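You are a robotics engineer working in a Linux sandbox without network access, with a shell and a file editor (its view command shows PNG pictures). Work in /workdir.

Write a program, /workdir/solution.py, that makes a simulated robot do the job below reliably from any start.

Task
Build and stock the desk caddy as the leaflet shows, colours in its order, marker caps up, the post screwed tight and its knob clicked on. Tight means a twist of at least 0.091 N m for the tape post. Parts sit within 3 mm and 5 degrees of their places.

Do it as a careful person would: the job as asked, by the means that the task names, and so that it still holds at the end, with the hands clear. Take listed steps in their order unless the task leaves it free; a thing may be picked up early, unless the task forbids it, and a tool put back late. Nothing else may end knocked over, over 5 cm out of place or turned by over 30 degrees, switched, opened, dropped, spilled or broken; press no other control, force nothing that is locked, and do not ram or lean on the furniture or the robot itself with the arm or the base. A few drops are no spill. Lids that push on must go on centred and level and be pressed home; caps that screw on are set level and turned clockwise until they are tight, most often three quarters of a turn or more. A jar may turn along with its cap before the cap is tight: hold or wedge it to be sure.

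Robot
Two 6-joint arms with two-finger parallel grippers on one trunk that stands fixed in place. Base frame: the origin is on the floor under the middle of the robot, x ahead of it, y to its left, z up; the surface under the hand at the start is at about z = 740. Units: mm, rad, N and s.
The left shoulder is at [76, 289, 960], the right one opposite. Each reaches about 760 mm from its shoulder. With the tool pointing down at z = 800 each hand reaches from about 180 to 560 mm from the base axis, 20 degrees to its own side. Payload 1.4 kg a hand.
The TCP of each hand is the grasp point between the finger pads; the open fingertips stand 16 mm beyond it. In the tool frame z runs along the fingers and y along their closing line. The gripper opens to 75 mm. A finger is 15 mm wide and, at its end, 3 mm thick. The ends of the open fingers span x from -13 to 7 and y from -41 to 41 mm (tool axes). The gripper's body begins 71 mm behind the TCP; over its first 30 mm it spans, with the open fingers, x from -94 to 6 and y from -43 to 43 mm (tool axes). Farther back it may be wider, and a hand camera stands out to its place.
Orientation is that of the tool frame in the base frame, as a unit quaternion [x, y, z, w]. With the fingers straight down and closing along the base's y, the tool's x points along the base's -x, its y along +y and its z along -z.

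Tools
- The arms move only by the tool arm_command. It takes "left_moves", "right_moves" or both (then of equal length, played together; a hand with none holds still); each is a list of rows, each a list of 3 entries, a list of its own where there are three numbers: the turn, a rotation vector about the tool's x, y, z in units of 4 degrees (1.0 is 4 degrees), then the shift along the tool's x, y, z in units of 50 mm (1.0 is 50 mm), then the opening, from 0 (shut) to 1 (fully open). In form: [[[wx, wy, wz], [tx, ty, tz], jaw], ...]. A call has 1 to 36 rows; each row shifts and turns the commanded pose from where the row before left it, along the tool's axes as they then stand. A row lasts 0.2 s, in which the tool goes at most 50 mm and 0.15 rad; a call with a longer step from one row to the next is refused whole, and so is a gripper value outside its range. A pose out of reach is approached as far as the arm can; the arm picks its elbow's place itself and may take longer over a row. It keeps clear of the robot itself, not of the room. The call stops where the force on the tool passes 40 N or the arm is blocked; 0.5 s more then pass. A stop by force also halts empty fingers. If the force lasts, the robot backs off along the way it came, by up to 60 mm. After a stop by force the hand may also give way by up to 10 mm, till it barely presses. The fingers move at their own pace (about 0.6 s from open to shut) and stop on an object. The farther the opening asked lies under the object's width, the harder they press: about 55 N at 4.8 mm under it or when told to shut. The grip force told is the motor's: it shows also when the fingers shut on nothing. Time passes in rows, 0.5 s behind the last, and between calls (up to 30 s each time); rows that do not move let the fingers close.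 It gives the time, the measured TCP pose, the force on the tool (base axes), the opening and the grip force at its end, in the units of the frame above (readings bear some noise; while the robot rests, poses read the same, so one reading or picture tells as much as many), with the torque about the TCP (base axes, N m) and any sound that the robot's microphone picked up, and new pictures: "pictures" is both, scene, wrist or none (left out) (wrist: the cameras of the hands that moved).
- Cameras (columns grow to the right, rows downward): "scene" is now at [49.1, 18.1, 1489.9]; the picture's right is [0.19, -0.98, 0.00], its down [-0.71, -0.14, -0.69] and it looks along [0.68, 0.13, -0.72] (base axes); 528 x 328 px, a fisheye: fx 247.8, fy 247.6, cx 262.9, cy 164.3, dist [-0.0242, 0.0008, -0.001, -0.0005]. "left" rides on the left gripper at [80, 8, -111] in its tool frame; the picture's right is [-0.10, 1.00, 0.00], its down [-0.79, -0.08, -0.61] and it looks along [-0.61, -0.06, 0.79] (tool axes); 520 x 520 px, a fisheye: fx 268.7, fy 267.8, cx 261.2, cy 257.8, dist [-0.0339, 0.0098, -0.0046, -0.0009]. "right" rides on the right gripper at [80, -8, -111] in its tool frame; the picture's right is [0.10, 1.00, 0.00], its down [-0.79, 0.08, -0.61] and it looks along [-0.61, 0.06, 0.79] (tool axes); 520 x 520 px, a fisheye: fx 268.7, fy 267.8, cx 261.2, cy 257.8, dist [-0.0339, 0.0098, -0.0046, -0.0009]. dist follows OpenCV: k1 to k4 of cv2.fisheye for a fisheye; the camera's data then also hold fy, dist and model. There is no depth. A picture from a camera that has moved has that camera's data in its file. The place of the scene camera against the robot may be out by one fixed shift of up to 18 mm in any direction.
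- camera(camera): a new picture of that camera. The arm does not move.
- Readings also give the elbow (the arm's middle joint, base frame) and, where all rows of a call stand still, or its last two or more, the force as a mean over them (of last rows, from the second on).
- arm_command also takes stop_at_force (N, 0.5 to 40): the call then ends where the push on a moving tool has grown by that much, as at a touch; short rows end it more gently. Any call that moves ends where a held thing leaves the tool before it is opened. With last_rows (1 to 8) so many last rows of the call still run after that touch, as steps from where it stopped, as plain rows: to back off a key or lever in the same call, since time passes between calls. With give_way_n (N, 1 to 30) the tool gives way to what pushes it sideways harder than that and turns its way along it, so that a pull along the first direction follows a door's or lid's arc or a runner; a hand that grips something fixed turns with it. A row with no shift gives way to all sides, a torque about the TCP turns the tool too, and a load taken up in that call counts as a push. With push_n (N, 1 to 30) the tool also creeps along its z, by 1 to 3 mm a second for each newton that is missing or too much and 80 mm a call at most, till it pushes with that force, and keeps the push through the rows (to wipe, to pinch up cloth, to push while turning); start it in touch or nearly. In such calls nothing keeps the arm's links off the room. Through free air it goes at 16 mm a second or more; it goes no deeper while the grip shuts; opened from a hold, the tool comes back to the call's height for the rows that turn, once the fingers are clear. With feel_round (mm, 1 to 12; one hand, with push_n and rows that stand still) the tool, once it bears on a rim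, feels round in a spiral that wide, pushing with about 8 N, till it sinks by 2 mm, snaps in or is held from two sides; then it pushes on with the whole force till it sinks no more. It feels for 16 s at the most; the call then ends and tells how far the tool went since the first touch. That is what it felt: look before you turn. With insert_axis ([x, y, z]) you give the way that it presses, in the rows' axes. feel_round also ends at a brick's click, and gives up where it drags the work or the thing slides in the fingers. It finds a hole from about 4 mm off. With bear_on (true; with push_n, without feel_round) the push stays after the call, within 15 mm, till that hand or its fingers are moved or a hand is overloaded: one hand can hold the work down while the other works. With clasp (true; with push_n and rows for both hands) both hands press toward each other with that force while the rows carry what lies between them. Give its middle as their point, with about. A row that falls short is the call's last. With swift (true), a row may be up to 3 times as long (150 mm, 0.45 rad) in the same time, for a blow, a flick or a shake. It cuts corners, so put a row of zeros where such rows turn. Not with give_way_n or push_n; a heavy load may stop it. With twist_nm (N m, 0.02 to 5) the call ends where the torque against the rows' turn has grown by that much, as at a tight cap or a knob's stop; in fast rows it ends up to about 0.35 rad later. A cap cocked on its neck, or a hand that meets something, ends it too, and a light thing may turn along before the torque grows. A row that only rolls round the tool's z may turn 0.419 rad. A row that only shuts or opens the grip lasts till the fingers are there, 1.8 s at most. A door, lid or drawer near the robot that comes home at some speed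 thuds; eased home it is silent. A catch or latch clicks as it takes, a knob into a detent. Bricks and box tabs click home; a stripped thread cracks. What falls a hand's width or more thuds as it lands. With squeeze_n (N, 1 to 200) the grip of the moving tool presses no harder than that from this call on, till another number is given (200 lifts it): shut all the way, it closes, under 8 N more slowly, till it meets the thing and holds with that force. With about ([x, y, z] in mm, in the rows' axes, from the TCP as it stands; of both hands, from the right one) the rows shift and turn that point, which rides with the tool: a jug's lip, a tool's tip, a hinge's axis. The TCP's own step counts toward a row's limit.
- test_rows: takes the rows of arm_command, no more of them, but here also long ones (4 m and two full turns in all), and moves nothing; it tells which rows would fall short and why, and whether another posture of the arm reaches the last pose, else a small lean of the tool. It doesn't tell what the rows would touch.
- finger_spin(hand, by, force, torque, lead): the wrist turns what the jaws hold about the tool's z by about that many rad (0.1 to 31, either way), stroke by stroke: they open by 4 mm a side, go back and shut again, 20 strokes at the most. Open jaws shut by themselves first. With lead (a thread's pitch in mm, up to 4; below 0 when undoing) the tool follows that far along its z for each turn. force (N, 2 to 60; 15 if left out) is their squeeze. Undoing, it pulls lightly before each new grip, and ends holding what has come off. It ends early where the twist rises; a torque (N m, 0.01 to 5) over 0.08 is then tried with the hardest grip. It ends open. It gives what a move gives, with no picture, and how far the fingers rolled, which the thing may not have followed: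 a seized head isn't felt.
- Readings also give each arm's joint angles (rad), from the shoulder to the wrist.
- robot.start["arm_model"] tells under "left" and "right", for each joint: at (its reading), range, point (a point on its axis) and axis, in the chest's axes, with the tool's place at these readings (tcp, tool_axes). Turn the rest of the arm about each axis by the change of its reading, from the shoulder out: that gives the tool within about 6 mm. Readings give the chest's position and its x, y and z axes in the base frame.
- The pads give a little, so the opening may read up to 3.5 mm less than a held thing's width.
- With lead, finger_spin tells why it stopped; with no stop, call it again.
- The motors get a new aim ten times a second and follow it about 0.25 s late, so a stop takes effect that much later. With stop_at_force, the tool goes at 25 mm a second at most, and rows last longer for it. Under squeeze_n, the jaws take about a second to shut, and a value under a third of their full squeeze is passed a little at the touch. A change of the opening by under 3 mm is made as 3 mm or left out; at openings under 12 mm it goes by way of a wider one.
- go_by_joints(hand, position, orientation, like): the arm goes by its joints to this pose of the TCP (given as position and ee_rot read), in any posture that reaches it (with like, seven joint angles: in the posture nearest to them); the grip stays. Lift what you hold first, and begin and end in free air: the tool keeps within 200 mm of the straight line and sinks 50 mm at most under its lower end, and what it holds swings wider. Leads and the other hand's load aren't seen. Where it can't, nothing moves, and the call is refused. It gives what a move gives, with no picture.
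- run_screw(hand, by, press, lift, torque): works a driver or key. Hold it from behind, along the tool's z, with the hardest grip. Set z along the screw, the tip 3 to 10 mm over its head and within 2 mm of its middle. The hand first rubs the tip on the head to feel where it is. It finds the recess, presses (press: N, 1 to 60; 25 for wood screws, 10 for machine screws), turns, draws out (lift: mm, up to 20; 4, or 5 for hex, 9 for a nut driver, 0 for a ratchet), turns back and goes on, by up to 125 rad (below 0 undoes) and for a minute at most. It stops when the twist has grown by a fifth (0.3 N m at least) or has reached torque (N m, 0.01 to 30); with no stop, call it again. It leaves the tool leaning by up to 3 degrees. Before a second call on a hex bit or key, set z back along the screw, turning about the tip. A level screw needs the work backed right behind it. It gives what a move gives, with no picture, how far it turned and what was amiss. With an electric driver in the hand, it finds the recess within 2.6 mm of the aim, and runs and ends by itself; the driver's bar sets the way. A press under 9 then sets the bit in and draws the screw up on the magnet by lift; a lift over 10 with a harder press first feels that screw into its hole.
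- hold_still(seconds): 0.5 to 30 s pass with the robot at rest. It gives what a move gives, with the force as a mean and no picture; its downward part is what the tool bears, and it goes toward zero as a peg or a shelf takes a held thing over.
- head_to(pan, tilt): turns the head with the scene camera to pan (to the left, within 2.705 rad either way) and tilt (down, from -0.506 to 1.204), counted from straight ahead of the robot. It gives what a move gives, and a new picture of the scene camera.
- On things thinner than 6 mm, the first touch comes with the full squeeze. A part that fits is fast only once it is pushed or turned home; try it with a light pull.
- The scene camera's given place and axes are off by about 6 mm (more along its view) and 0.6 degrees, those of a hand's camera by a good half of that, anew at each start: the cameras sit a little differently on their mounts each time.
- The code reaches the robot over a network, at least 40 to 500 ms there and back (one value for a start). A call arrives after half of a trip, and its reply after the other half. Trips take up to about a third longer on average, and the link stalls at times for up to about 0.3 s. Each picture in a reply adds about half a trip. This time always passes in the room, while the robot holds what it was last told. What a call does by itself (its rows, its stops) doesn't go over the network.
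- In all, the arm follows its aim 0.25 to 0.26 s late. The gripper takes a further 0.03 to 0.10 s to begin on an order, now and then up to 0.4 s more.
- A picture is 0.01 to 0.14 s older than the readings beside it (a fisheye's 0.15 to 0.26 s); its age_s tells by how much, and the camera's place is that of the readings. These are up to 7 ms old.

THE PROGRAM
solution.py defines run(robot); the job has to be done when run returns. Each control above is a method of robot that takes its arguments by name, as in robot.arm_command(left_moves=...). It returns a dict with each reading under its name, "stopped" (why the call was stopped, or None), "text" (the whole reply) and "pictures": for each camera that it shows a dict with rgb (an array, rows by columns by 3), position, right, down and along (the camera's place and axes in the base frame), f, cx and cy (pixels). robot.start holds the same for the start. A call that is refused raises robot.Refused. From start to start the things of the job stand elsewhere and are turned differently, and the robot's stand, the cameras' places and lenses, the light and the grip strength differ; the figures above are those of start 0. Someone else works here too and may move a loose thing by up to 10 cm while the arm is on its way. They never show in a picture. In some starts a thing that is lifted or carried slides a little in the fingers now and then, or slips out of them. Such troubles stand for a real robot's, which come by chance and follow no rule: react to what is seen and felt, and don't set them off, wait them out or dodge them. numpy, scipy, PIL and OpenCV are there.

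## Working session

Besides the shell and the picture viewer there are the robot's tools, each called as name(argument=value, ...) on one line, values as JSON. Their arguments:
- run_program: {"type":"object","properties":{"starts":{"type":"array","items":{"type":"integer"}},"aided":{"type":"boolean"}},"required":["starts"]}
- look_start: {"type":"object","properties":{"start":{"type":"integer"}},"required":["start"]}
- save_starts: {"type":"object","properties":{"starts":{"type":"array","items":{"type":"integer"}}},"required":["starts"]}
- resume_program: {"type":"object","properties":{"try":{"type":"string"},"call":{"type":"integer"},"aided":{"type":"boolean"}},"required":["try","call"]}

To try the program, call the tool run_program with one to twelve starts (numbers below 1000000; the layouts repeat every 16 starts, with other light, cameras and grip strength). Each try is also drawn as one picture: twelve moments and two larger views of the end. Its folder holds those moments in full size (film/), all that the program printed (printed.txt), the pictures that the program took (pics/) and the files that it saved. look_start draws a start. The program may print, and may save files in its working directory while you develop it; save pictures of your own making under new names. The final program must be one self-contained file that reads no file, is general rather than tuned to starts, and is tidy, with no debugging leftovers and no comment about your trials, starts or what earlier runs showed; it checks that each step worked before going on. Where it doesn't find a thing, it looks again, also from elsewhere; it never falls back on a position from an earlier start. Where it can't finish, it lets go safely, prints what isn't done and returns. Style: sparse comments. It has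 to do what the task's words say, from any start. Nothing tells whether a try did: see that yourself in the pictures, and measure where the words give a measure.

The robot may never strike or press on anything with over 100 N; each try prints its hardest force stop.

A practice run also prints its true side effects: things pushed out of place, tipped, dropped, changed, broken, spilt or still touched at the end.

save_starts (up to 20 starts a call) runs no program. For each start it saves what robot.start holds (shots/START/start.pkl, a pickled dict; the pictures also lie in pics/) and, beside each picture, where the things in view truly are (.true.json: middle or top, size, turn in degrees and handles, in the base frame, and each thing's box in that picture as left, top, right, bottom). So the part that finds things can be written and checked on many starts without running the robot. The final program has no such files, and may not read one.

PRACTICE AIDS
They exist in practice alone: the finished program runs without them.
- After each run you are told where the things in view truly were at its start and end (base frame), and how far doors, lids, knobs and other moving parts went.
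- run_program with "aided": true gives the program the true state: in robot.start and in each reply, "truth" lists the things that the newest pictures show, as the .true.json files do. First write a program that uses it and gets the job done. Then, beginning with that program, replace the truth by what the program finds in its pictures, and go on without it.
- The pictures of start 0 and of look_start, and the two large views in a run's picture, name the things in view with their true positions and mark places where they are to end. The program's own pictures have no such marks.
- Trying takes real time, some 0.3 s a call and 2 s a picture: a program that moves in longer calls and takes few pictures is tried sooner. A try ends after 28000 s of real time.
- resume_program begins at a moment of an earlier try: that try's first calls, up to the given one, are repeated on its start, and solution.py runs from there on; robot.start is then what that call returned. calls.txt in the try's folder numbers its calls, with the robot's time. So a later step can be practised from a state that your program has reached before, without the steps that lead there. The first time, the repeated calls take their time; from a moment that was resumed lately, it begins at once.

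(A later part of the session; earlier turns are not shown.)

```bash
cd /workdir; cat dev/src/l_job.py; cat dev/src/h_plan.py
```

```text
# ---------------------------------------------------------------- the job

PLATE_X, PLATE_Z = GROOVE_X + (SLOTS[2] + SLOTS[3]) / 2, GROOVE_FLOOR + WALL_TOP - 6.3
POST_Z, THREAD = BASE_TOP - POST_FOOT, 4.3
Step = namedtuple("Step", "kind colour site insert slide", defaults=[0.0])
ATTEMPTS, FELT_HOME = 13, ("long wall", "knob")


class Job(Handler):
    def __init__(self, robot):
        super().__init__(robot)
        self.steps, self.placed = [], {}
        self.screwed, self.home = 0.0, set()

    def run(self):
        try:
            self.prepare()
            checkpoint(self, 0)  #D
            self.build()
        except (Trouble, self.robot.Refused) as trouble:
            print("Giving up:", trouble)
        self.stand_clear()
        undone = [" ".join(filter(None, step[1::-1])) for i, step in enumerate(self.steps) if i not in self.placed]
        print("Not done: " + (", ".join(undone) or "everything") if undone or not self.steps else "The caddy is built and stocked.")

    def prepare(self):
        if self.steps: return  #D
        self.steps = self.list_steps(self.insist(self.read_leaflet, self.insist(self.survey)))

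    def build(self):
        for _ in range(3):
            for i in range(len(self.steps)):
                if i not in self.placed:
                    self.insist(self.take_step, i)
                    checkpoint(self, i + 1)  #D
            self.insist(self.check_caddy)
            if len(self.placed) == len(self.steps):
                return

    def insist(self, task, *arguments):
        self.forget_mishaps()
        for self.attempt in range(ATTEMPTS):
            try:
                if self.attempt:
                    self.recover()
                return task(*arguments)
            except Trouble as trouble:
                note("TROUBLE", trouble)  #D
                self.note_mishap()
                if self.attempt == ATTEMPTS - 1:
                    raise

    def stand_clear(self):
        def clear(arm):
            self.recover()
            if arm.held:
                self.let_go(arm, self.attempt < 2)
            self.step_aside(arm)
        for arm in self.arms:
            try:
                self.insist(clear, arm)
            except (Trouble, self.robot.Refused) as trouble:
                print(f"The {arm.name} hand is not clear:", trouble)

    def take_step(self, i):
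        step = self.steps[i]
        things = [thing for thing in self.things(step.kind, step.colour) if thing not in self.placed.values()]
        for arm in self.arms:
            if arm.held:
                with suppress(Trouble):
                    self.second_look(arm)
            if arm.held and self.attempt == 8:
                self.lay_down(arm)
        if not any(arm.held for arm in self.arms):
            self.keep_track()
        for thing in [self.base] + [t.root() for t in things] + things:
            if not thing.known:
                self.find_again(thing, [step.site] * (thing in things))
        there = [thing for thing in things if thing.parent is self.base and step.site.holds(thing, 3 + LEEWAY.get(step.kind, 0))]
        thing = there[0] if there and (step.kind not in FELT_HOME or there[0] in self.home) else self.install(step, things)
        if step.kind == "post":
            self.screw_tight(thing)
        self.placed[i] = thing

    def install(self, step, things):
        """Puts one of some like things in place; one that has left its rack goes first, as it may be in the way."""
        racks = [site.parent for site in self.berths.get(step.kind, [])]
        things = [thing for thing in things if thing.parent not in racks] or things
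        arm, site = self.fetch(things, step.site.raised(step.slide), afresh=self.attempt % 3 == 2)
        thing = arm.held
        self.home.discard(thing)
        step.insert(arm, site)
        self.home.add(thing)
        site = site.raised(-step.slide)
        self.tell_ends(thing, [self.release(arm, site)])
        if not site.holds(thing, 3 + LEEWAY.get(thing.kind, 0)):
            raise Trouble(f"the {thing} does not sit right")
        return thing

    def check_caddy(self):
        """Looks at the caddy from several sides; what even a closer look doesn't bear out counts as not placed."""
        votes = {i: set() for i in self.placed}
        for arm, tool in self.views(self.base.centre() + 40 * Z, 3):
            self.travel(arm, tool)
            self.sight(arm, self.base, loose(3, 0, 0, 2))
            for i, thing in self.placed.items():
                votes[i].add(vote(thing))
            note("final", *[f"{thing.kind[:4]}:{thing.match.edges:.2f}/{thing.match.share:.2f}/{vote(thing)}" for thing in self.placed.values() if thing.match])  #D
        note("OFFSETS", *[apply(inverse(self.steps[i].site.axes()), t.centre())[:2] for i, t in self.placed.items()])  #D
        note("doubts", [str(self.placed[i]) for i in votes if sum(votes[i]) < 0])  #D
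        for i in votes:
            if sum(votes[i]) < 0 and not self.still_seated(self.placed[i]):
                del self.placed[i]
        note("errors", *[np.array(self.steps[i].site.error(thing)) for i, thing in self.placed.items()])  #D

    def corner_first(self, arm, site):
        """Sets one corner of a long wall into its groove, slides it to the end and lets the rest follow."""
        end = -np.sign(apply(inverse(arm.held.local), arm.camera.local[:3, 3])[0])
        depth, corner = site.top, 93.5 * end * X

        def cornered(inward, aside, height, tilt):
            return shifted(turned(np.eye(4), end * tilt * DEG * Y, corner), (-end * inward, aside, height))
        self.approach(arm, site, cornered(5, 0, depth + OVER, 3.5))
        # The camera sees the wall edge-on and tells its height poorly, so the corner feels for the base beside the groove.
        aside = -9 * np.sign(site.local[1, 3])
        self.guide(arm, site, [cornered(5, aside * t, depth + OVER, 3.5) for t in (0.4, 0.8, 1)]
                   + [cornered(5, aside, depth + height, 3.5) for height in np.linspace(OVER, -7, 10)])
        error = (apply(site.offset(arm.held), corner) - corner)[2] - depth
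        note("  touch", error, arm.force)  #D
        arm.held.local = shifted(arm.held.local, -error * arm.pose()[2, :3])
        self.guide(arm, site, [cornered(5, aside * t, depth + height, 3.5) for t, height in ((1, 0), (1, 3), (0.6, 3), (0.3, 3), (0.1, 3), (0, 2.5))])
        self.enter(arm, site, depth, "y", cornered(5, 0, 0, 3.5), corner)
        self.guide(arm, site, [cornered(inward, 0, -0.5, 3.5) for inward in np.linspace(4, -3.5, 7)]
                   + [cornered(-3.5 + 2.5 * t, 0.8 * np.sin(8 * np.pi * t), -3 * t, 3.5 * (1 - t)) for t in np.linspace(0, 1, 25)])
        self.report(arm, site, "level")  #D
        # A late touch may only mean that the wall has turned between the pads.
        if site.offset(arm.held)[2, 3] > 2 + np.clip(-error - 1.5, 0, 2):
            raise Trouble("the long wall is not down in its groove")
        self.check_seat(arm, site)

    def straight_in(self, arm, site):
        self.lower(arm, site)
        self.check_seat(arm, site)

    def stand_in(self, arm, site):
        """For a thing with play in its place: pressing it down would push it aside."""
        self.lower(arm, site, -2)
        self.check_seat(arm, site)

    def let_slide(self, arm, site):
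        """For a thing whose seat lies too deep for the fingers: it slides the last bit down the post or between the walls."""
        self.lower(arm, site, 2)
        self.line(arm, site.pose() @ inverse(arm.held.local), free=False)

    def click_on(self, arm, site):
        self.sounds = ""
        self.lower(arm, site, -2)
        q = arm.angles()
        for newtons in range(6, 48, 4):
            pressed = self.follow(arm, [q, q], False, newtons)
            self.report(arm, site, f"press {newtons}")  #D
            if "snap" in self.sounds or "click" in self.sounds:
                return
            if not pressed:
                break
        raise Trouble("the knob has not clicked")

    def stroke(self, arm, post, grasp, tools, piece, newtons, limit):
        """Grips the post, turns it till the twist passes a limit, lets go and turns back; gives the twists on the way."""
        foot, twists = post.pose()[:3, 3], []
        self.sync(arm)
        self.settle(arm, shifted(tools[0], foot))
        self.shut_on(arm, post, grasp)
        foot = np.append(foot[:2], (arm.pose() @ inverse(grasp.tool))[2, 3])
        self.trace(arm, shifted(tools[[0, 0]], foot), False, newtons)
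        for i in range(1, len(tools), piece):
            self.trace(arm, shifted(tools[i:i + piece], foot), False, newtons)
            twists.append(arm.torque[2])
            aside = (apply(arm.pose(), PAD) - foot) * (1, 1, 0)
            if twists[-1] > limit or norm(aside) > 6:
                break
        note("  twists", np.array(twists) * 100, "aside", aside, "force", arm.force)  #D
        self.screwed -= rotvec(tools[:i + piece][-1, :3, :3] @ tools[0, :3, :3].T)[2]
        self.relax(arm)
        self.set_jaw(arm, grasp.opening)
        self.trace(arm, shifted(tools[:i + piece][::-1], foot + aside))
        post.loosen(loose(0.1, 0.7, 0.1, 0))
        self.base.loosen(loose(0, 0, 0, 5), foot)
        self.sight(arm, self.base, loose(3, 0, 0, 1))
        return twists

    def screw_tight(self, post):
        """Turns the post till two strokes running meet a firm twist. Pressing down keeps the base from turning along."""
        arm, grasp, tools = best_arc(self.arms, post)
        note("arc", arm.name, "lean", np.degrees(np.arccos(-grasp.tool[2, 2])), len(tools))  #D
        arm.jaw = grasp.opening
        self.travel(arm, shifted(tools[0], post.pose()[:3, 3] + 32 * Z))
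        self.sight(arm, self.base, loose(2, 0, 0, 1))
        free, firm = [0.08] * 3, 0
        for _ in range(60):
            limit = np.median(free) + 0.22
            before = yaw_of(self.base.pose())  #D
            twists = self.stroke(arm, post, grasp, tools, *((1, 15) if self.screwed > 600 * DEG else (3, 4)), limit)
            note("  post", post.local[:3, 3], "base", self.base.pose()[:3, 3], "dragged", wrap(before - yaw_of(self.base.pose())) / DEG, "screwed", self.screwed / DEG)  #D
            free += twists[:-3]
            firm = firm + 1 if twists[-1] > limit and (not firm or len(twists) < 4) else 0
            if firm == 2 and self.screwed > 270 * DEG:
                return self.line(arm, shifted(arm.pose(), 40 * Z), 8)
            if firm == 2:
                while self.screwed > -90 * DEG:
                    self.stroke(arm, post, grasp, tools[::-1], len(tools), 2, np.inf)
                self.screwed = 0.0
                raise Trouble("the post was cocked")
        raise Trouble("the post does not get tight")

    def list_steps(self, order):
        def at(x, y, z, *entries, yaw=0.0):
            return Site(self.base, flat(x, y, z, yaw), entries)
        far_first = sorted((GROOVE_Y, -GROOVE_Y), key=lambda y: -apply(self.base.pose(), y * Y)[0])
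        steps = [Step("long wall", None, at(GROOVE_X, y, GROOVE_FLOOR, (BASE_TOP - GROOVE_FLOOR, "y")), self.corner_first) for y in far_first]
        steps += [Step("cross wall", None, at(GROOVE_X + x, 0, BASE_TOP, (50.8, "x"), (25.6, "y"), yaw=np.pi / 2), self.straight_in) for x in SLOTS]
        steps.append(Step("plate", None, at(PLATE_X, 0, PLATE_Z, (21.3, "x"), (6.3, "y")), self.straight_in))
        steps.append(Step("post", None, at(STUD_X, 0, POST_Z + THREAD, (10, "xy")), self.straight_in))
        for i, colour in enumerate(order["roll"]):
            z = BASE_TOP + i * ROLL_HEIGHT
            steps.append(Step("roll", colour, at(STUD_X, 0, z, (POST_Z + POST_LENGTH - z, "xy")), *[(self.straight_in,), (self.let_slide, ROLL_HEIGHT)][i == 0]))
        steps.append(Step("knob", None, at(STUD_X, 0, POST_Z + POST_LENGTH, (10.5, "xy")), self.click_on))
        for colour, a, b in zip(order["memo"], SLOTS, SLOTS[1:]):
            steps.append(Step("memo", colour, at(GROOVE_X + (a + b) / 2, 0, BASE_TOP, (65.8, "x"), (50.8, "y")), self.let_slide, 16.0))
        return steps + [Step("marker", colour, at(PLATE_X + x, 0, BASE_TOP, (60.5, "xy")), self.stand_in) for colour, x in zip(order["marker"], HOLES)]
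# ---------------------------------------------------------------- clearance, paths and grasps

PAD, BACK_OFF = np.array([0.0, 0, 7]), 45.0
SPINS = np.array([flat(0, 0, 0, a) for a in np.arange(24) * np.pi / 12])
SYMMETRIES = {"long wall": SPINS[:1], "cross wall": SPINS[::12], "plate": SPINS[::12], "memo": SPINS[::12], "base": SPINS[:1],
              "post": SPINS, "knob": SPINS, "roll": SPINS, "marker": SPINS}
Grasp = namedtuple("Grasp", "tool width opening cost slack skew", defaults=[0.0, np.zeros(3)])
Reach = namedtuple("Reach", "score tool symmetry")
Meeting = namedtuple("Meeting", "score given taken symmetry pose")


class Trouble(Exception):
    """A step has not worked; it may be tried again."""


def pinches(closing, up, width, spare, points, leans, flips=(1,), lean_cost=0.5):
    """Grasps across an axis at some points (x, y, z and a cost), leaning about that axis by so many degrees."""
    grasps = []
    for (*point, cost), lean, flip in product(points, leans, flips):
        z, y = rot(closing, lean * DEG) @ -up, flip * closing
        R = np.array([np.cross(y, z), y, z]).T
        grasps.append(Grasp(frame(point - R @ PAD, R), width, min(FULL_OPENING, width + spare), cost + lean_cost * min(abs(lean) / 45, 1.5) ** 1.5))
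    return grasps


def awkward(grasps, variants):
    """Grasps for tight spots: shallower, with another opening, less room, or askew by some degrees about the thing's axes."""
    return [g._replace(tool=g.tool @ frame(-back * Z), opening=opening, slack=slack, skew=sign * np.multiply(skew, DEG),
                       cost=g.cost + 0.5 + norm(skew) / 40 + back / 15 + slack / 3)
            for g, (back, opening, skew), slack in product(grasps, variants, (0.0, 3.0)) for sign in (1, -1)[:1 + any(skew)]]


def by_the_edges(height, places):
    """Grasps for a wall that lies flat, with the very tips of the fingers."""
    return [grasp._replace(slack=slack, cost=grasp.cost + slack / 3) for side, slack in product((1, -1), (2.0, 5.0)) for grasp in pinches(
        Z, side * Y, height, 16, [(x, 7.6 * side, height / 2, 0) for x in places], range(-45, 46, 15), (1, -1), 1.0)]


def before_shutting(grasp):
    """The tool's pose against the thing at first; a thing that is taken askew turns as the jaws shut."""
    return turned(grasp.tool, grasp.skew, apply(grasp.tool, PAD)) if grasp.skew.any() else grasp.tool


LEANS, ALL_ROUND, SQUARE = [*range(-50, 51, 10), -45, 45], [*range(-180, 180, 10), -135, -45, 45, 135], (0, 0, 0)
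GRASPS = {
    "long wall": pinches(Y, Z, 5, 20, [(x, 0, WALL_TOP - 13, abs(x) / 60) for x in (-38, -6, 3, 15, 30, 50)], LEANS, (1, -1)),
    "cross wall": pinches(Y, Z, 5, 18, [(0, 0, 55, 0), (-13, 0, 54, 0.3), (13, 0, 54, 0.3)], LEANS),
    "plate": pinches(Y, Z, 55.4, 20, [(x, 0, 16, abs(x) / 50) for x in (-30, -15, 0, 15, 30)], LEANS, lean_cost=0.8),
< truncated lines 279-290 >
....7)) for grasp in awkward(
        pinches(axis, Z, width, 0, [(0, 0, z, 0) for z in (20, 45, 68)], ALL_ROUND), [(back, width + 20, SQUARE) for back in (0, 4)])],
    "post": awkward(GRASPS["post"], [(5, 41, SQUARE), (0, 52, 15 * X), (5, 48, 15 * X), (4, 60, 30 * X)]),
    "knob": awkward(pinches(Y, Z, 2 * KNOB_RADIUS, 0, [(0, 0, z, 0) for z in (7, 12)], ALL_ROUND), [(0, 55, SQUARE), (4, 49, SQUARE), (4, 49, 7 * Z)]),
    "roll": awkward(pinches(Y, Z, 42, 0, [(0, 0, z, 0) for z in (8, 12.5)], ALL_ROUND), [(0, 60, SQUARE), (4, 53, SQUARE), (4, 53, 7 * Z)]),
    "marker": awkward(pinches(Y, Z, 2 * MARKER_RADIUS, 0, [(0, 0, z, 0) for z in (45, 70, 98)], ALL_ROUND), [(back, 30, SQUARE) for back in (4, 6.5)]),
}
GRASPS = {kind: grasps + [grasp._replace(slack=2.5, cost=grasp.cost + 1.4) for grasp in grasps] for kind, grasps in GRASPS.items()}
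SCREWING = pinches(Y, Z, 2 * POST_RADIUS, 24, [(0, 0, 52, 0)], range(-40, 41, 10), lean_cost=1.5)


def ease(arm, tools):
    """How comfortably an arm reaches poses: 1 at best, negative if it doesn't; and the readings there."""
    q, spare = arm.joints_to(tools)
    room = np.minimum(q - JOINT_LOW, JOINT_HIGH - q) - (0.04, 0.04, 0.04, 0.04, 0.25, 0.05)
    return np.minimum(np.minimum((spare - 7) / 30, room.min(-1) / 0.25), 1), q


def mast_gap(P):
    return norm(P[..., :2] - MAST) - 70


def trunk_gap(side, P):
    """How far points are from the robot's deck and mast and from the arm's own shoulder."""
    beyond = np.stack([P[..., 0], np.abs(P[..., 1]), P[..., 2]], -1) - DECK_CORNER
    return np.min([norm(np.maximum(beyond, 0)) + np.minimum(beyond.max(-1), 0), mast_gap(P), norm(P[..., :2] - shoulder(side)[:2]) - 68], 0)


def in_view(arm, tool, point):
    return not DECK.hides(apply(tool, arm.camera.local[:3, 3]), point[None], 5.0)[0]


def hand_solids(width):
    """The hand's convex bodies, each with its pose in the tool's axes and the room that it needs."""
    fingers = [(solid, frame(sign * width / 2 * Y), room) for kind, sign in (("left finger", -1), ("right finger", 1))
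               for solid, room in zip(SHAPES[kind].solids, (1.0, 1.5, 3.0))]
    return fingers + [(solid, np.eye(4), 5.0) for solid in SHAPES["palm"].solids]


def carried(thing, local):
    return [(solid, local, 0.0) for solid in thing.shape.solids]


class Obstacles:
    """What one arm may hit, as points."""

    def __init__(self, arm, without=(), more=(), other_arm=True):
        self.arm, world = arm, arm.world
        holders = (None,) + (tuple(a for a in world.arms if a is not arm) if other_arm else ())
        clouds = [apply(t.pose(), t.shape.skin) for t in world.things if t.root().parent in holders and t not in without]
        clouds += [apply(pose, solid.coat) for other in holders[1:] for _, solid, pose in other.solids()]
        self.points = np.concatenate([[-1e3 * X], *clouds, *more])
        self.tree = cKDTree(self.points)

    def room_gap(self, P):
        return np.minimum(P[..., 2] - TABLE, self.arm.world.back_wall - P[..., 0])

    def gaps(self, qs, solids, enough=25.0):
        """How far the arm stays from everything at each set of readings, beyond the room that it needs."""
        arm = self.arm
        tools, balls, (readings, joints, _) = arm.true_pose(qs), arm.balls(qs), linkage(arm.side, qs)
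        gaps = np.min([self.tree.query(balls)[0], self.room_gap(balls), mast_gap(balls)], (0, 2)) - BALL_RADIUS - 5
        gaps = np.minimum(np.minimum(gaps, enough), trunk_gap(arm.side, joints[:, 4]) - 65 - arm.berth)
        for solid, local, room in solids:
            near = trunk_gap(arm.side, apply(readings @ local, solid.centre[None])[:, 0]) - solid.radius - arm.berth < gaps
            gaps[near] = np.minimum(gaps[near], trunk_gap(arm.side, apply(readings[near] @ local, solid.coat)).min(1) - arm.berth)
            poses = tools @ local
            gaps = np.minimum(gaps, self.room_gap(apply(poses, solid.points)).min(1) - room)
            centres = apply(poses, solid.centre[None])[:, 0]
            for i in np.flatnonzero(self.tree.query(centres)[0] - solid.radius - room < gaps):
                near = self.points[self.tree.query_ball_point(centres[i], solid.radius + room + max(gaps[i], 0))]
                gaps[i] = min(gaps[i], solid.distance(apply(inverse(poses[i]), near)).min(initial=np.inf) - room)
        return gaps


def joint_line(arm, a, b, stride=35.0):
    """Readings from a (left out) to b, each a row's way from the last."""
    tools = linkage(arm.side, np.linspace(a, b, 9))[0]
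    steps = np.array([twist(inverse(A) @ B) for A, B in zip(tools, tools[1:])])
    count = int(8 * max(norm(steps[:, :3]).max() / stride, norm(steps[:, 3:]).max() / (stride / 290))) + 1
    return np.linspace(a, b, count + 1)[1:]


def plan_path(arm, goal, solids):
    """Readings that lead from the present ones to a goal in a wide berth, or None."""
    obstacles, rng, start = Obstacles(arm), arm.world.rng, arm.angles()
    ends = np.array([start, goal])
    at_ends, end_points = np.minimum(obstacles.gaps(ends, solids), 12), arm.true_pose(ends)[:, :3, 3]

    def raised(q, height):
        tool = arm.true_pose(q)
        inward = unit((shoulder(arm.side) - tool[:3, 3]) * (1, 1, 0))
        eases, qs = ease(arm, np.array([shifted(tool, h * (Z + t * inward)) for h in (height, height / 2) for t in (0, 0.3, 0.8, -0.4)]))
        return qs[eases > 0][0] if height and eases.max() > 0 else q

    def escape(q, urge):
        """Small steps up and out of a tight spot."""
        way = [q]
        for _ in range(14):
            tries = np.clip(way[-1] + 0.07 * unit(rng.normal(size=(40, 6))), JOINT_LOW + 0.05, JOINT_HIGH - 0.05)
            tries = tries[joints_for(arm.side, linkage(arm.side, tries)[0])[1] > 6]
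            if len(tries):
                way.append(tries[np.argmax(obstacles.gaps(tries, solids, 30) + urge * arm.true_pose(tries)[:, 2, 3])])
        return way[::2]

    def routes():
        heights = sorted(product((0, 50, 110, 180), repeat=2), key=sum)
        for a, b in heights:
            yield [start, raised(start, a), raised(goal, b), goal]
        for urge in (0.3, 0.1, 0.03, 0.2):
            out, back = escape(start, urge), escape(goal, urge)[::-1]
            for a, b in heights:
                yield [*out, raised(out[-1], a), raised(back[0], b), *back]
            for _ in range(15):
                a, b = raised(out[-1], rng.uniform(0, 150)), raised(back[0], rng.uniform(0, 150))
                yield [*out, a, np.clip((a + b) / 2 + rng.normal(size=6) * 0.45, JOINT_LOW + 0.1, JOINT_HIGH - 0.1), b, *back]

    hand = np.concatenate([apply(local, solid.points) for solid, local, _ in solids])
    end_lows, least, best = apply(arm.true_pose(ends), hand)[..., 2].min(1), np.inf, None
    for count, stops in enumerate(routes()):
        legs = [(a, b) for a, b in zip(stops, stops[1:]) if a is not b]
        fine = [joint_line(arm, a, b, 18.0) for a, b in legs]
        tools, gaps = arm.true_pose(np.concatenate(fine)), obstacles.gaps(np.concatenate(fine), solids)
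        away, aside = (norm((tools[:, None, :3, 3] - end_points)[..., :n]) for n in (3, 2))
        too_low = np.minimum((end_lows + 0.8 * aside - 15).min(1), TABLE + 85) - apply(tools, hand)[..., 2].min(1)
        shortfall = max((np.minimum((at_ends - 1.5 + 0.2 * away).min(1), 22) - gaps).max(), 0.2 * too_low.max())
        if shortfall < least and (gaps > np.minimum((np.minimum(at_ends, 0.6 * at_ends) - 1.5 + 0.06 * away).min(1), 10)).all():
            rooms = [part.min() for part in np.split(gaps, np.cumsum([len(line) for line in fine])[:-1])]
            least, best = shortfall, np.concatenate([joint_line(arm, *leg, np.clip(14 + 2 * room, 14, 35)) for leg, room in zip(legs, rooms)])
        if least <= (0 if count < 15 else 6 if count < 31 else 1e3):
            break
    return best


class Station:
    """How one arm can have its hand on a thing that is at a certain pose, coming from above."""

    def __init__(self, arm, thing, pose, lift, spare=None, wary=True):
        self.arm, self.thing, self.pose, self.lift, self.spare, self.wary = arm, thing, pose, lift, spare, wary
        self.symmetries = SYMMETRIES[thing.kind]
        self.rated = {}

    @cached_property
    def obstacles(self):
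        return Obstacles(self.arm, [self.thing], [apply(self.pose, self.thing.shape.skin)], other_arm=False)

    def eases(self, grasps):
        """For each grasp and each way round the ease of reaching, the readings from low to high, and the tool's pose."""
        tools = [before_shutting(grasp) if self.spare is None else grasp.tool for grasp in grasps]
        tools = self.pose @ self.symmetries @ np.array(tools)[:, None]
        down = tools[..., 2, 2] < -0.45
        eases, qs = np.full(down.shape, -1.0), np.zeros(down.shape + (3, 6))
        found, qs[down] = ease(self.arm, np.stack([shifted(tools[down], t * self.lift * Z) for t in (0, 0.5, 1)], 1))
        eases[down] = found.min(1) - 2 * self.wary * (self.arm.mishaps_at(shifted(tools[down], self.lift * Z)) >= 2)
        return eases + [[grasp.slack / 20] for grasp in grasps], qs, tools

    def reach(self, grasp):
        """The best way to have a grasp here, or None."""
        if id(grasp) not in self.rated:
            (eases, qs, tools), best = (a[0] for a in self.eases([grasp])), None
            solids = hand_solids(grasp.opening if self.spare is None else min(FULL_OPENING, grasp.width + self.spare))
            for i in np.argsort(-eases):
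                if eases[i] <= 0 or (best and best.score >= eases[i] - 0.05):
                    break
                if all(self.obstacles.gaps(q[None], solids, 1.0)[0] > -grasp.slack for q in qs[i]):
                    hidden = not in_view(self.arm, tools[i], apply(self.pose, self.thing.shape.centre))
                    score = eases[i] - 0.08 * (6 - self.roominess(qs[i, :1], solids)) - 0.6 * hidden
                    if not best or score > best.score:
                        best = Reach(score, tools[i], self.symmetries[i])
            self.rated[id(grasp)] = (grasp, best)
        return self.rated[id(grasp)][1]

    def priced(self, grasps):
        """The grasps that can be had here, each the cheaper the better it suits."""
        usable = [grasp for grasp, eases in zip(grasps, self.eases(grasps)[0]) if eases.max() > 0 and self.reach(grasp)]
        return [grasp._replace(cost=grasp.cost - self.reach(grasp).score) for grasp in usable]

    def roominess(self, qs, solids):
        return self.obstacles.gaps(qs, solids[1:3] + solids[4:], 6.0)[0]


def best_grasp(stations, grasps, beat=-np.inf):
    """The grasp that suits one arm best at all of its stations, with its score, if that beats a given one."""
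    best = (-np.inf, None)
    if not grasps:
        return best
    eases = np.array([station.eases(grasps)[0].max(1) for station in stations])
    hopes = np.where(eases.min(0) > 0, eases.sum(0) - [grasp.cost for grasp in grasps], -np.inf)
    for i in np.argsort(-hopes):
        if hopes[i] <= max(best[0], beat):
            break
        if all(station.reach(grasps[i]) for station in stations):
            score = sum(station.reach(grasps[i]).score for station in stations) - grasps[i].cost
            best = max(best, (score, grasps[i]), key=lambda b: b[0])
    return best


def hands_apart(given, taken, tool):
    """The gap between two hands on one thing, the second with a pose in the first one's axes."""
    first = [apply(local, solid.coat) for width in (given.width, given.opening) for solid, local, _ in hand_solids(width)]
    P = apply(inverse(tool), np.concatenate(first))
    return min(solid.distance(P - local[:3, 3]).min() for width in (taken.width, taken.opening) for solid, local, _ in hand_solids(width))


def best_meeting(giver, thing, givens, taker, takens):
    """The best pair of grasps, and a pose of the thing in the air, for passing it from one hand to the other; or None."""
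    rng, pairs, best = giver.world.rng, [], None
    for given, taken in product(sorted(givens, key=lambda grasp: grasp.cost)[:40], takens):
        angles = np.arccos(np.clip((SYMMETRIES[thing.kind] @ taken.tool)[:, :3, 2] @ given.tool[:3, 2], -1, 1)) / DEG
        pairs += [(given.cost + taken.cost + abs(angle - 105) / 50 + rng.random() / 2, given, taken, symmetry)
                  for angle, symmetry in zip(angles, SYMMETRIES[thing.kind]) if 55 < angle < 170]
    stances = np.array([frame(rng.uniform((300, -70, 890), (520, 70, 1020)), rot(rng.uniform((-0.5, -1.2, -0.5), (0.5, 0.3, 0.5)), 1.0)) for _ in range(400)])
    obstacles = [Obstacles(arm, [thing], other_arm=False) for arm in (giver, taker)]
    for cost, given, taken, symmetry in sorted(pairs, key=lambda pair: pair[0])[:2500]:
        if best and best.score > 1.5 - cost:
            break
        tools = np.array([given.tool, symmetry @ taken.tool])
        up, left = -unit(tools[:, :3, 2].sum(0)), giver.side * unit(tools[1, :3, 2] - tools[0, :3, 2])
        poses = stances @ inverse(frame(tools[:, :3, 3].mean(0), np.array([np.cross(left, up), left, up]).T))
        eases, qs = zip(*(ease(arm, poses @ np.array([tool, tool @ frame(-BACK_OFF * Z)])[:, None]) for arm, tool in zip((giver, taker), tools)))
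        eases = np.min(eases, (0, 1))
        i = np.argmax(eases)
        if eases[i] > 0.15 and (gap := hands_apart(given, taken, inverse(tools[0]) @ tools[1])) > 3:
            solids = hand_solids(FULL_OPENING) + carried(thing, inverse(given.tool)), hand_solids(FULL_OPENING)
            score = eases[i] + min(gap, 10) / 10 - cost
            if (not best or score > best.score) and min(o.gaps(q[:, i], s).min() for o, q, s in zip(obstacles, qs, solids)) > 15:
                best = Meeting(score, given, taken, symmetry, poses[i])
    return best


def best_arc(arms, post):
    """The hand and the grasp with which a standing post is best turned, and the tool's poses about its foot, clockwise."""
    turns, options, foot = spin(2, -np.arange(0, 360, 5) * DEG), [], post.pose()[:3, 3]
    for arm in arms:
        obstacles = Obstacles(arm, [post], other_arm=False)
        for grasp in SCREWING:
            tools = np.array([frame(R=R) for R in turns]) @ grasp.tool
            eases, qs = ease(arm, shifted(tools, foot))
            eases[ease(arm, shifted(tools, foot + 35 * Z))[0] < 0] = 0
            for i in np.flatnonzero(eases > 0.15):
                eases[i] *= obstacles.gaps(qs[i:i + 1], hand_solids(grasp.opening), 5.0)[0] > 3
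            for first, count in product(range(len(turns)), (6, 9, 12, 15, 18, 21)):
                arc = (first + np.arange(count + 1)) % len(turns)
                if eases[arc].min() > 0.15:
                    options.append((np.log(count) + eases[arc].min() - grasp.cost, arm, grasp, tools[arc]))
    if not options:
        raise Trouble("no hand can turn the post")
    return max(options, key=lambda option: option[0])[1:]
```

```bash
cd /workdir; ls runs | tail -8; tail -80 runs/058_start436/log.txt | cut -c1-220
```

```text
055_start441
055_start442
055_start443
056_start439
058_start435
058_start436
058_start439
058_start442
[33] TROUBLE (injected flip) 1
[33] === checkpoint 0
[34] plan long wall left -0.37 lean 20.00 (-8.4 0.0 50.4) None HANDOVER
[37]   sight long wall <e0.73 c0.65 s0.68 n291>
[39]   sight long wall <e0.70 c0.73 s0.61 n231>
[40]    settle (-0.1 0.4 0.8)
[40]   at grasp (0.6 -0.0 -0.7 0.3 0.3 -0.0)
[41]   width 3.90 grip 57.90
[43]   held <e0.80 c0.08 s0.41 n165> width 3.90 (0.3 -0.0 -0.3 0.1 -1.5 0.1)
[49]   sight long wall <e0.67 c0.50 s0.51 n192>
[51]   sight long wall <e0.67 c0.50 s0.52 n165>
[52]    settle (-1.8 -1.0 -3.8)
[53]    settle (-1.4 -0.5 -2.6)
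[54]    settle (-0.1 -0.5 -1.1)
[54]   at grasp (1.0 0.1 -0.0 -0.1 0.3 0.0)
[55]   width 4.30 grip 57.20
[58]   taken <e0.91 c0.50 s0.40 n147> width 4.30 (-4.3 0.0 -0.7 -0.1 0.1 0.1)
[63]   sight base <e0.97 c0.79 s0.72 n482>
[63]   approach <e0.89 c0.50 s0.40 n148> (0.1 0.8 13.8 -0.2 0.1 -0.0) grip (-4.4 -0.0 -0.8 -0.1 -0.3 0.0)
[65]   sight base <e0.94 c0.74 s0.71 n476>
[65]   approach <e0.91 c0.50 s0.41 n139> (-0.3 -2.7 -2.8 -0.2 0.1 0.3) grip (-4.3 -0.0 -1.0 -0.1 -0.4 0.1)
[66]   ready (0.0 -2.5 -2.0 -0.5 0.0 -0.0)
[67]   touch 0.53 (3.3 0.6 3.4)
[69]   entry 6.00 (-1.6 0.5 -0.5) (-8.2 -2.2 0.2)
[70]   level (-1.8 1.1 -0.9 0.5 0.3 0.1) force (-1.7 0.1 0.8)
[71]   seen (0.7 0.2 -0.6 0.4 0.1 -0.1) force (-3.4 0.5 1.5)
[75]   sight long wall <e0.68 c0.50 s0.68 n248>
[75]   released (0.3 -0.1 -1.2 -0.7 -0.2 -0.0)
[75] ends long wall -0.15 2.13
[83] ends long wall 18.26 -0.07
[83] TROUBLE the long wall does not sit right
[86] plan long wall right -0.16 lean 50.00 (-43.4 0.0 48.3) None HANDOVER
[91]   sight long wall <e0.79 c0.50 s0.67 n272>
[93]   sight long wall <e0.75 c0.50 s0.65 n264>
[94]    settle (-0.0 -0.6 -0.1)
[94]   at grasp (0.4 0.2 -0.4 -0.0 0.1 0.1)
[95]   width 3.90 grip 57.20
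[97]   held <e0.41 c0.50 s0.46 n169> width 3.50 (-1.2 0.1 -1.5 -0.1 2.5 0.3)
[103]   sight long wall <e0.68 c0.35 s0.47 n202>
[105]   sight long wall <e0.77 c0.47 s0.40 n172>
[106]    settle (-0.5 -0.5 -0.0)
[106]   at grasp (0.6 0.1 -0.1 -0.4 -0.1 0.0)
[107]   width 3.90 grip 56.90
[110]   taken <e0.75 c0.37 s0.55 n149> width 3.90 (-0.9 0.2 5.4 0.5 -10.1 0.1)
[110] TROUBLE no hand can bring the long wall
[117]   second look <e0.87 c0.39 s0.78 n331> (-2.5 -0.1 5.9 -0.2 3.0 -0.1)
[117] TROUBLE no hand can bring the long wall
[124]   second look <e0.91 c0.25 s0.84 n357> (0.2 -0.0 0.3 -0.0 -0.0 0.0)
[124] TROUBLE no hand can bring the long wall
[131]   second look <e0.89 c0.34 s0.84 n350> (0.0 -0.0 -0.1 -0.0 -0.0 -0.0)
[131] TROUBLE no hand can bring the long wall
[138]   second look <e0.93 c0.18 s0.85 n353> (-0.2 -0.0 -0.5 -0.1 0.0 -0.0)
[138] TROUBLE no hand can bring the long wall
[145]   second look <e0.91 c0.29 s0.84 n351> (-0.1 -0.0 0.4 -0.0 -0.0 -0.0)
[145] TROUBLE no hand can bring the long wall
[152]   second look <e0.89 c0.22 s0.84 n354> (-0.0 -0.0 -0.4 -0.0 -0.1 -0.0)
[152] TROUBLE no hand can bring the long wall
[159]   second look <e0.88 c0.28 s0.79 n335> (0.2 -0.0 -0.1 -0.0 0.1 0.0)
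[159] TROUBLE there is no place for the long wall
[166]   second look <e0.90 c0.19 s0.85 n353> (-0.1 -0.0 0.4 -0.0 -0.1 0.0)
[166] TROUBLE no hand can bring the long wall
[173]   second look <e0.91 c0.17 s0.85 n353> (-0.4 -0.0 -0.6 -0.0 -0.0 -0.0)
[173] TROUBLE no hand can bring the long wall
[180]   second look <e0.91 c0.24 s0.83 n348> (-0.0 -0.0 0.7 -0.0 0.0 0.0)
[180] TROUBLE no hand can bring the long wall
[187]   second look <e0.93 c0.17 s0.85 n354> (0.2 -0.0 -0.6 -0.0 -0.1 -0.0)
[187] TROUBLE no hand can bring the long wall
[187] TROUBLE there is no place for the long wall
[187] TROUBLE there is no place for the long wall
[187] TROUBLE there is no place for the long wall
[187] TROUBLE there is no place for the long wall
[187] TROUBLE there is no place for the long wall
[187] TROUBLE there is no place for the long wall
[187] TROUBLE there is no place for the long wall
[187] TROUBLE there is no place for the long wall
[187] TROUBLE there is no place for the long wall
[187] TROUBLE there is no place for the long wall
[187] TROUBLE there is no place for the long wall
[187] TROUBLE there is no place for the long wall
[187] TROUBLE there is no place for the long wall
```

```bash
cd /workdir; cat solution.py; cat dev/harness.sh; cat dev/lib.py | head -60; cat dev/src/j_lookout.py
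```

```text
import sys; sys.path.insert(0,'/workdir/dev')
from lib import *
def run(robot):
    job,first=begin(robot)
    job.prepare()
    for k in {439:(0,1),435:(0,),442:(1,),436:(0,1)}[start_number()]:
        t=job.things('long wall')[k]; t.local=t.local@END_FOR_END['long wall']; note('TROUBLE (injected flip)',k)
    job.steps=job.steps[:4]
    job.run()
cat > /workdir/solution.py <<EOT
import sys; sys.path.insert(0,'/workdir/dev')
from lib import *
def run(robot):
    job,first=begin(robot${1:+,'$1'}); job.run()
EOT
import sys,glob,pickle,time,os
sys.path.insert(0,'/workdir/dev')
for _f in sorted(glob.glob('/workdir/dev/src/*.py')): exec(compile(open(_f).read(),_f,'exec'))
from PIL import Image
np.set_printoptions(precision=2,suppress=True,linewidth=200)
def save(im,path): Image.fromarray(np.clip(np.asarray(im),0,255).astype(np.uint8)).save(path)
def tile(ims,n):
    ims=list(ims); h=max(i.shape[0] for i in ims); w=max(i.shape[1] for i in ims)
    ims=[np.pad(i,((0,h-i.shape[0]),(0,w-i.shape[1]),(0,0))) for i in ims]
    while len(ims)%n: ims.append(ims[0]*0)
    return np.vstack([np.hstack(ims[i:i+n]) for i in range(0,len(ims),n)])
def survey_log(s): return pickle.load(open(glob.glob(f'/workdir/runs/01[01]_start{s}')[0]+'/log.pkl','rb'))
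def draw(world,pic,bodies=None,k=2,gam=0.7,box=None,col=(255,0,0)):
    im=cv2.resize((255*(pic.rgb/255.)**gam).astype(np.uint8),None,fx=k,fy=k,interpolation=cv2.INTER_CUBIC)
    if bodies is None:
        bodies=world.present()+[f for a in world.arms if a.camera is pic.camera for f in a.fingers]
    for o in (world.outlines(pic,bodies) if bodies else []):
        for u in (o.uv+.5)*k-.5: cv2.circle(im,(int(round(u[0])),int(round(u[1]))),1 if k>3 else 0,col,-1)
    if box is not None: im=im[max(0,int(box[1]*k)):int(box[3]*k),max(0,int(box[0]*k)):int(box[2]*k)]
    return np.ascontiguousarray(np.rot90(im,2)) if pic.rgb.shape[0]==520 else im
def yaw_of(T): return np.arctan2(T[1,0],T[0,0])
def truth_of(r):
    T={}
    for t in r.get('truth',[]): T.setdefault(t['name'],[]).append(t)
    return T
def tpose(ts,z=740):
    c=np.mean([t['centre'] for t in ts],0); return flat(c[0],c[1],z,ts[0]['yaw']*DEG)
# ---- dev harness
LOG={'f':None,'n':0,'calls':0}
def note(*a):
    if LOG['f']: print('[%d]'%LOG['calls'],*[fmt(x) for x in a],file=LOG['f'],flush=True)
def fmt(x):
    if isinstance(x,Match): return '<e%.2f c%.2f s%.2f n%d%s>'%(x.edges,x.colour,x.share,x.count,'' if x.fits else ' NO')
    if isinstance(x,(float,np.floating)): return '%.2f'%x
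    if isinstance(x,np.ndarray): return '('+' '.join('%.1f'%v for v in x.ravel())+')'
    return x
WATCH=set()
def record(job,tool,r):
    with open('stiff.pkl','ab') as f:
        for a in job.arms: pickle.dump((LOG['calls'],tool,a.side,joints_for(a.side,a.command)[0],joints_for(a.side,read_pose(r,a.name))[0],r[a.name+'_force'],r[a.name+'_wrist_torque'],r.get(a.name+'_mean force'),r['stopped']),f)
def odd(tool,r):
    new=[k for k in r if not k.startswith(('left','right','chest','head')) and k not in('stopped','text','clock','pictures','truth')]
    if new: note('ODD',{k:r[k] for k in new})
    for t in r.get('truth',[]):
        if t['name'] in WATCH: note('TRUTH',t)
    if r['stopped']: note('STOPPED',r['stopped'])
def snap(job,pic):
    if LOG['f']:
        ok,png=cv2.imencode('.png',pic.rgb)
        d=dict(f=pic.focus[0],fy=pic.focus[1],cx=pic.middle[0],cy=pic.middle[1],dist=pic.distortion)
        pickle.dump((job.world,pic.camera,d,png),open('ov/%04d.pkl'%LOG['calls'],'wb'))
def unsnap(run,call,start='*'):
    w,cam,d,png=pickle.load(open(glob.glob(f'/workdir/runs/{run:03d}_start{start}/ov/{call:04d}.pkl')[0],'rb'))
    d['rgb']=cv2.imdecode(png,1); return w,Picture(d,cam)
def show(job,pic):
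    if LOG['f']:
        cv2.imwrite('ov/%04d.jpg'%LOG['calls'],draw(job.world,pic,k=2)[...,::-1],[cv2.IMWRITE_JPEG_QUALITY,92])
class Counted:
    def __init__(s,robot): s.r=robot; s.start=robot.start; s.Refused=robot.Refused; s.last=robot.start
    def __getattr__(s,n):
# ---------------------------------------------------------------- keeping track of things

SURVEY = (((340, 430, 960), 10, 0, 0), ((470, 400, 960), -15, 22, 10), ((440, 170, 990), 15, 20, -10), ((330, 170, 950), -35, 0, 0))
LANDMARKS = ("leaflet", "base", "long rack", "cross rack", "marker rack", "plate")
LOOKOUTS = grid((300, 520), (-420, -140, 140, 420), [TABLE])
IN_RACK = loose(0.5, 0.1, 0.5, 0.3)
RACKS = {
    "long wall": ("long rack", "teal", grid([0], LONG_RACK, [RACK_FLOOR]), (11.3, "y")),
    "cross wall": ("cross rack", "cream", grid([0], CROSS_RACK, [RACK_FLOOR]), (11.0, "xy")),
    "marker": ("marker rack", PALETTES["marker"], grid(MARKER_RACK, [0], [RACK_FLOOR]), (30.3, "xy")),
}


class Site(namedtuple("Site", "parent local entries", defaults=[()])):
    """A place for a thing, on another or on the table. Its entries are the heights over it at which the thing
    has to find its way in, each with the directions in which the fit is close."""

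    @property
    def top(self):
        return self.entries[0][0] if self.entries else 0.0

    def pose(self):
        return self.local if self.parent is None else self.parent.pose() @ self.local

    def axes(self):
        return (np.eye(4) if self.parent is None else self.parent.pose()) @ frame(self.local[:3, 3])

    def off_by(self, offsets):
        """The poses of a thing that is off this place by some motions, given in upright axes."""
        return self.axes() @ offsets @ frame(R=self.local[:3, :3])

    def offset(self, thing):
        return inverse(self.axes()) @ thing.pose() @ frame(R=self.local[:3, :3].T)

    def raised(self, height):
        return Site(self.parent, shifted(self.local, height * Z), [(entry - height, way) for entry, way in self.entries])

    def turned(self, symmetry):
        return self._replace(local=self.local @ symmetry)

    def error(self, thing):
        """How far a thing is from here, in mm and degrees. It may seem a little too deep, but can't be."""
        offsets = inverse(self.pose() @ SYMMETRIES[thing.kind]) @ thing.pose()
        offset = offsets[np.argmax(offsets[:, 0, 0])]
        tilt = angle_between(offset[:3, 2], Z) if len(offsets) > 2 else norm(rotvec(offset[:3, :3]))
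        away = apply(offset, thing.shape.centre) - thing.shape.centre
        return norm(away + np.clip(-away[2], 0, 3) * Z), tilt / DEG

    def holds(self, thing, mm=3.0, degrees=5.0):
        return thing.known and np.all(np.less(self.error(thing), (mm, degrees)))


def seen(thing):
    """Whether the last picture shows a thing beyond doubt. Shade hides colours, but a groove has the edges of a wall."""
    match = thing.match
    if (match is None or match.share < 0.2) and any(seen(part) and part.match.count > 40 for part in thing.family()[1:]):
        return True
    return match is not None and match.fits and (match.colour > 0.08 or match.edges > 0.6 and thing.kind != "long wall")


def vote(thing):
    """1 if the last picture bears a thing out, -1 if it speaks against it, 0 if too little of it shows."""
    share = thing.match.share if thing.match else 0.0
    return int(share > 0.15) if seen(thing) else -int(share > 0.3)


class Lookout(Rig):
    def __init__(self, robot):
        super().__init__(robot)
        add, self.berths, self.table = self.world.add, {}, None
        for kind, colour in (("leaflet", "white"), ("base", "wood"), ("plate", "wood"), ("post", "wood"), ("knob", "teal"),
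                             *[("memo", PALETTES["memo"])] * 2, *[("roll", PALETTES["roll"] + ("grey",))] * 4):
            add(kind, colour)
        for kind, (rack, colour, places, entry) in RACKS.items():
            rack = add(rack, "grey")
            self.berths[kind] = [Site(rack, frame(place) @ turn, [entry]) for place in places for turn in SPINS[::12 if kind == "long wall" else 24]]
            for place in places:
                add(kind, colour, rack, frame(place), IN_RACK)
        self.base, rack = self.things("base")[0], self.things("long rack")[0]
        self.berths["cross wall"] += [Site(rack, frame(place), [(11.3, "y")]) for place in grid((-50, 50), LONG_RACK, [RACK_FLOOR])]

    def things(self, kind, colour=None):
        return [thing for thing in self.world.things if thing.kind == kind and colour in (None, thing.colour)]

    def look(self, arm=None):
        picture = super().look(arm)
        for thing in self.world.things:
            if thing.parent is None and thing.match and thing.match.share > 0.7:
                thing.misses = 0 if thing.match.fits or thing.match.colour > 0.3 else thing.misses + 1
                if thing.misses: note("    miss", thing, thing.match, thing.misses, "far", norm(thing.centre() - picture.eye))  #D
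        return picture

    def survey(self):
        """Finds all things; gives the pictures taken."""
        for arm in self.arms:
            self.step_aside(arm)
        pictures = [self.look()]
        self.find_missing(pictures, LANDMARKS)
        self.world.look(pictures[0])
        self.mind_wall()
        for arm in self.arms:
            for view, arm.jaw in zip(SURVEY, (FULL_OPENING, 35, 35, FULL_OPENING)):
                self.travel(arm, tool_pose(arm.side, *view))
                pictures.append(self.look(arm))
            self.step_aside(arm)
        search = Search(self.world, pictures)
        for thing in self.world.present():
            if thing.kind in LANDMARKS[1:]:
                search.revise(thing)
        if not self.find_missing(pictures, USUAL_RESTS):
            pictures += [picture for point in LOOKOUTS for picture in self.inspect(point, 1)]
            if not self.find_missing(pictures, USUAL_RESTS):
                raise Trouble("not found: " + ", ".join(thing.kind for thing in self.world.things if not thing.known))
        self.mind_wall()
        self.mind_edges()
        for thing in self.world.things:
            self.tell_ends(thing, pictures)
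        search = Search(self.world, pictures)
        for kind, colours in PALETTES.items():
            search.name_colours(self.things(kind), colours)
        return pictures

    def mind_wall(self):
        """The leaflet's stand backs on the wall of the room."""
        leaflet = self.things("leaflet")[0]
        self.world.back_wall = leaflet.pose()[0, 3] + LEAFLET_DEPTH if leaflet.known else WORK_AREA[1][0] - 150

    def mind_edges(self):
        """The table is only known to reach as far as things rest on it."""
        places = [thing.centre()[:2] for thing in self.world.things]
        self.table = np.min(places, 0) + 10, np.max(places, 0) - 10

    def tell_ends(self, thing, pictures):
        """Makes sure which end is which of a long wall, or of the post where it lies."""
        if thing.kind == "long wall" or thing.kind == "post" and thing.pose()[2, 2] < 0.7:
            for count in (2, 4):
                if Search(self.world, pictures).face_right(thing):
                    return
                pictures = pictures + self.inspect(thing.centre(), count)
            Search(self.world, pictures).face_right(thing)

    def find_missing(self, pictures, kinds):
        search = Search(self.world, pictures)
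        for kind in sorted(kinds, key=(LANDMARKS + ("memo", "knob", "post", "roll")).index):
            if not all(thing.known for thing in self.things(kind)):
                search.find(self.things(kind))
                note("find", kind, np.array(search.last) * 100)  #D
        return all(thing.known for thing in self.world.things)

    def read_leaflet(self, pictures):
        """The order of the colours of each kind."""
        leaflet = self.things("leaflet")[0]
        for _ in range(3):
            search = Search(self.world, pictures)
            readings = {kind: search.read_order(leaflet, DRAWN[kind], colours) for kind, colours in PALETTES.items()}
            note("leaflet", readings)  #D
            if min(clearness for _, clearness in readings.values()) > 0.1:
                return {kind: order for kind, (order, _) in readings.items()}
            pictures = pictures + self.inspect(apply(leaflet.pose() @ LEAFLET_PLANE, (20, 90, 0)))
        raise Trouble("the leaflet can't be read")

    def keep_track(self):
        """Follows up loose things that no longer show where they were."""
        self.look()
        for thing in self.world.present():
            if thing.parent is None and thing.misses >= 2:
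                thing.loosen(loose(4, 0, 0, 3))
                self.inspect(thing.centre(), 1)
                note("check", thing, thing.match)  #D
                if not seen(thing):
                    try:
                        self.find_again(thing)
                    except Trouble:
                        thing.known, thing.misses = True, -1000

    def views(self, point, count, way=np.zeros(3)):
        """Free hands, and poses in which their cameras see a place from different sides, or along some way past the other hand."""
        turns = np.array([tool_pose(1, (0, 0, 0), yaw, lean) for yaw in range(-180, 180, 20) for lean in (0, 20, 40)])
        options = []
        for arm in self.arms:
            if not arm.held:
                eye = arm.camera.local[:3, 3]
                tools = np.concatenate([shifted(turns, point - turns[:, :3, :3] @ (eye + far * unit((-0.3, 0, 0.95)))) for far in (270, 340)])
                eases, qs = ease(arm, tools)
                use = np.flatnonzero((eases > 0.1) & (tools[:, 2, 3] > TABLE + 140) & (arm.mishaps_at(tools) == 0))
                gaps = Obstacles(arm, other_arm=way.any()).gaps(qs[use], hand_solids(FULL_OPENING)) if len(use) else []
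                for i in use[np.greater(gaps, 20)]:
                    sight = point - apply(tools[i], eye)
                    merit = eases[i] - norm(sight) / 150 + 5 * abs(unit(sight) @ way) + 3 * in_view(arm, tools[i], point)
                    options.append((merit, arm, tools[i], unit(sight)))
        chosen = []
        for _ in range(count if options else 0):
            chosen.append(max(options, key=lambda o: o[0] + 3 * min((norm(o[3] - c[3]) for c in chosen), default=0)))
        return sorted([view[1:3] for view in chosen], key=lambda view: view[0].side)

    def inspect(self, point, count=3):
        pictures = []
        for arm, tool in self.views(point, count):
            arm.jaw = FULL_OPENING
            self.travel(arm, tool)
            pictures.append(self.look(arm))
        return pictures

    def still_seated(self, thing):
        """Whether a half-hidden thing shows in its rack or on the caddy after all."""
        votes = 0
        for arm, tool in self.views(thing.centre(), 3):
            arm.jaw = FULL_OPENING
            self.travel(arm, tool)
            thing.root().loosen(loose(1, 0, 0, 1))
            thing.known = True
            self.look(arm)
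            note("  seated?", thing, thing.match)  #D
            thing.known, votes = False, votes + vote(thing)
        thing.known = votes > 0
        return thing.known

    def find_again(self, thing, sites=()):
        """Looks for a thing that is not where it was: first near there, then all over the table."""
        last = np.append(thing.centre()[:2], TABLE + 20)
        stuck = [site.raised(height).pose() for site in sites for height in np.arange(site.top, 0, -10)]
        stuck += [shifted(thing.pose(), (TABLE + height - thing.lowest()) * Z) for height in range(0, 81, 8)]
        sites = [*sites, *self.berths.get(thing.kind, [])]
        pictures, thing.known = [], False
        for points, area in (([last], (last[:2] - 150, last[:2] + 150)), (LOOKOUTS, WORK_AREA)):
            for point in points:
                pictures += self.inspect(point, 3 if len(points) == 1 else 1)
            for arm in self.arms:
                self.step_aside(arm)
            pictures.append(self.look())
            search = Search(self.world, pictures)
            search.find_fallen(thing, area, [site.pose() for site in sites if site.parent.known], stuck)
            note("find again", thing, np.array(search.last), thing.known and thing.pose()[:3])  #D
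            if thing.known:
                self.tell_ends(thing, pictures)
                for site in sites:
                    if site.holds(thing):
                        thing.put(site.parent, site.local, loose(1, 1.5, 1.5, 1.5))
            if thing.known or thing.parent and self.still_seated(thing):
                return
        raise Trouble(f"the {thing} is nowhere to be seen")
```

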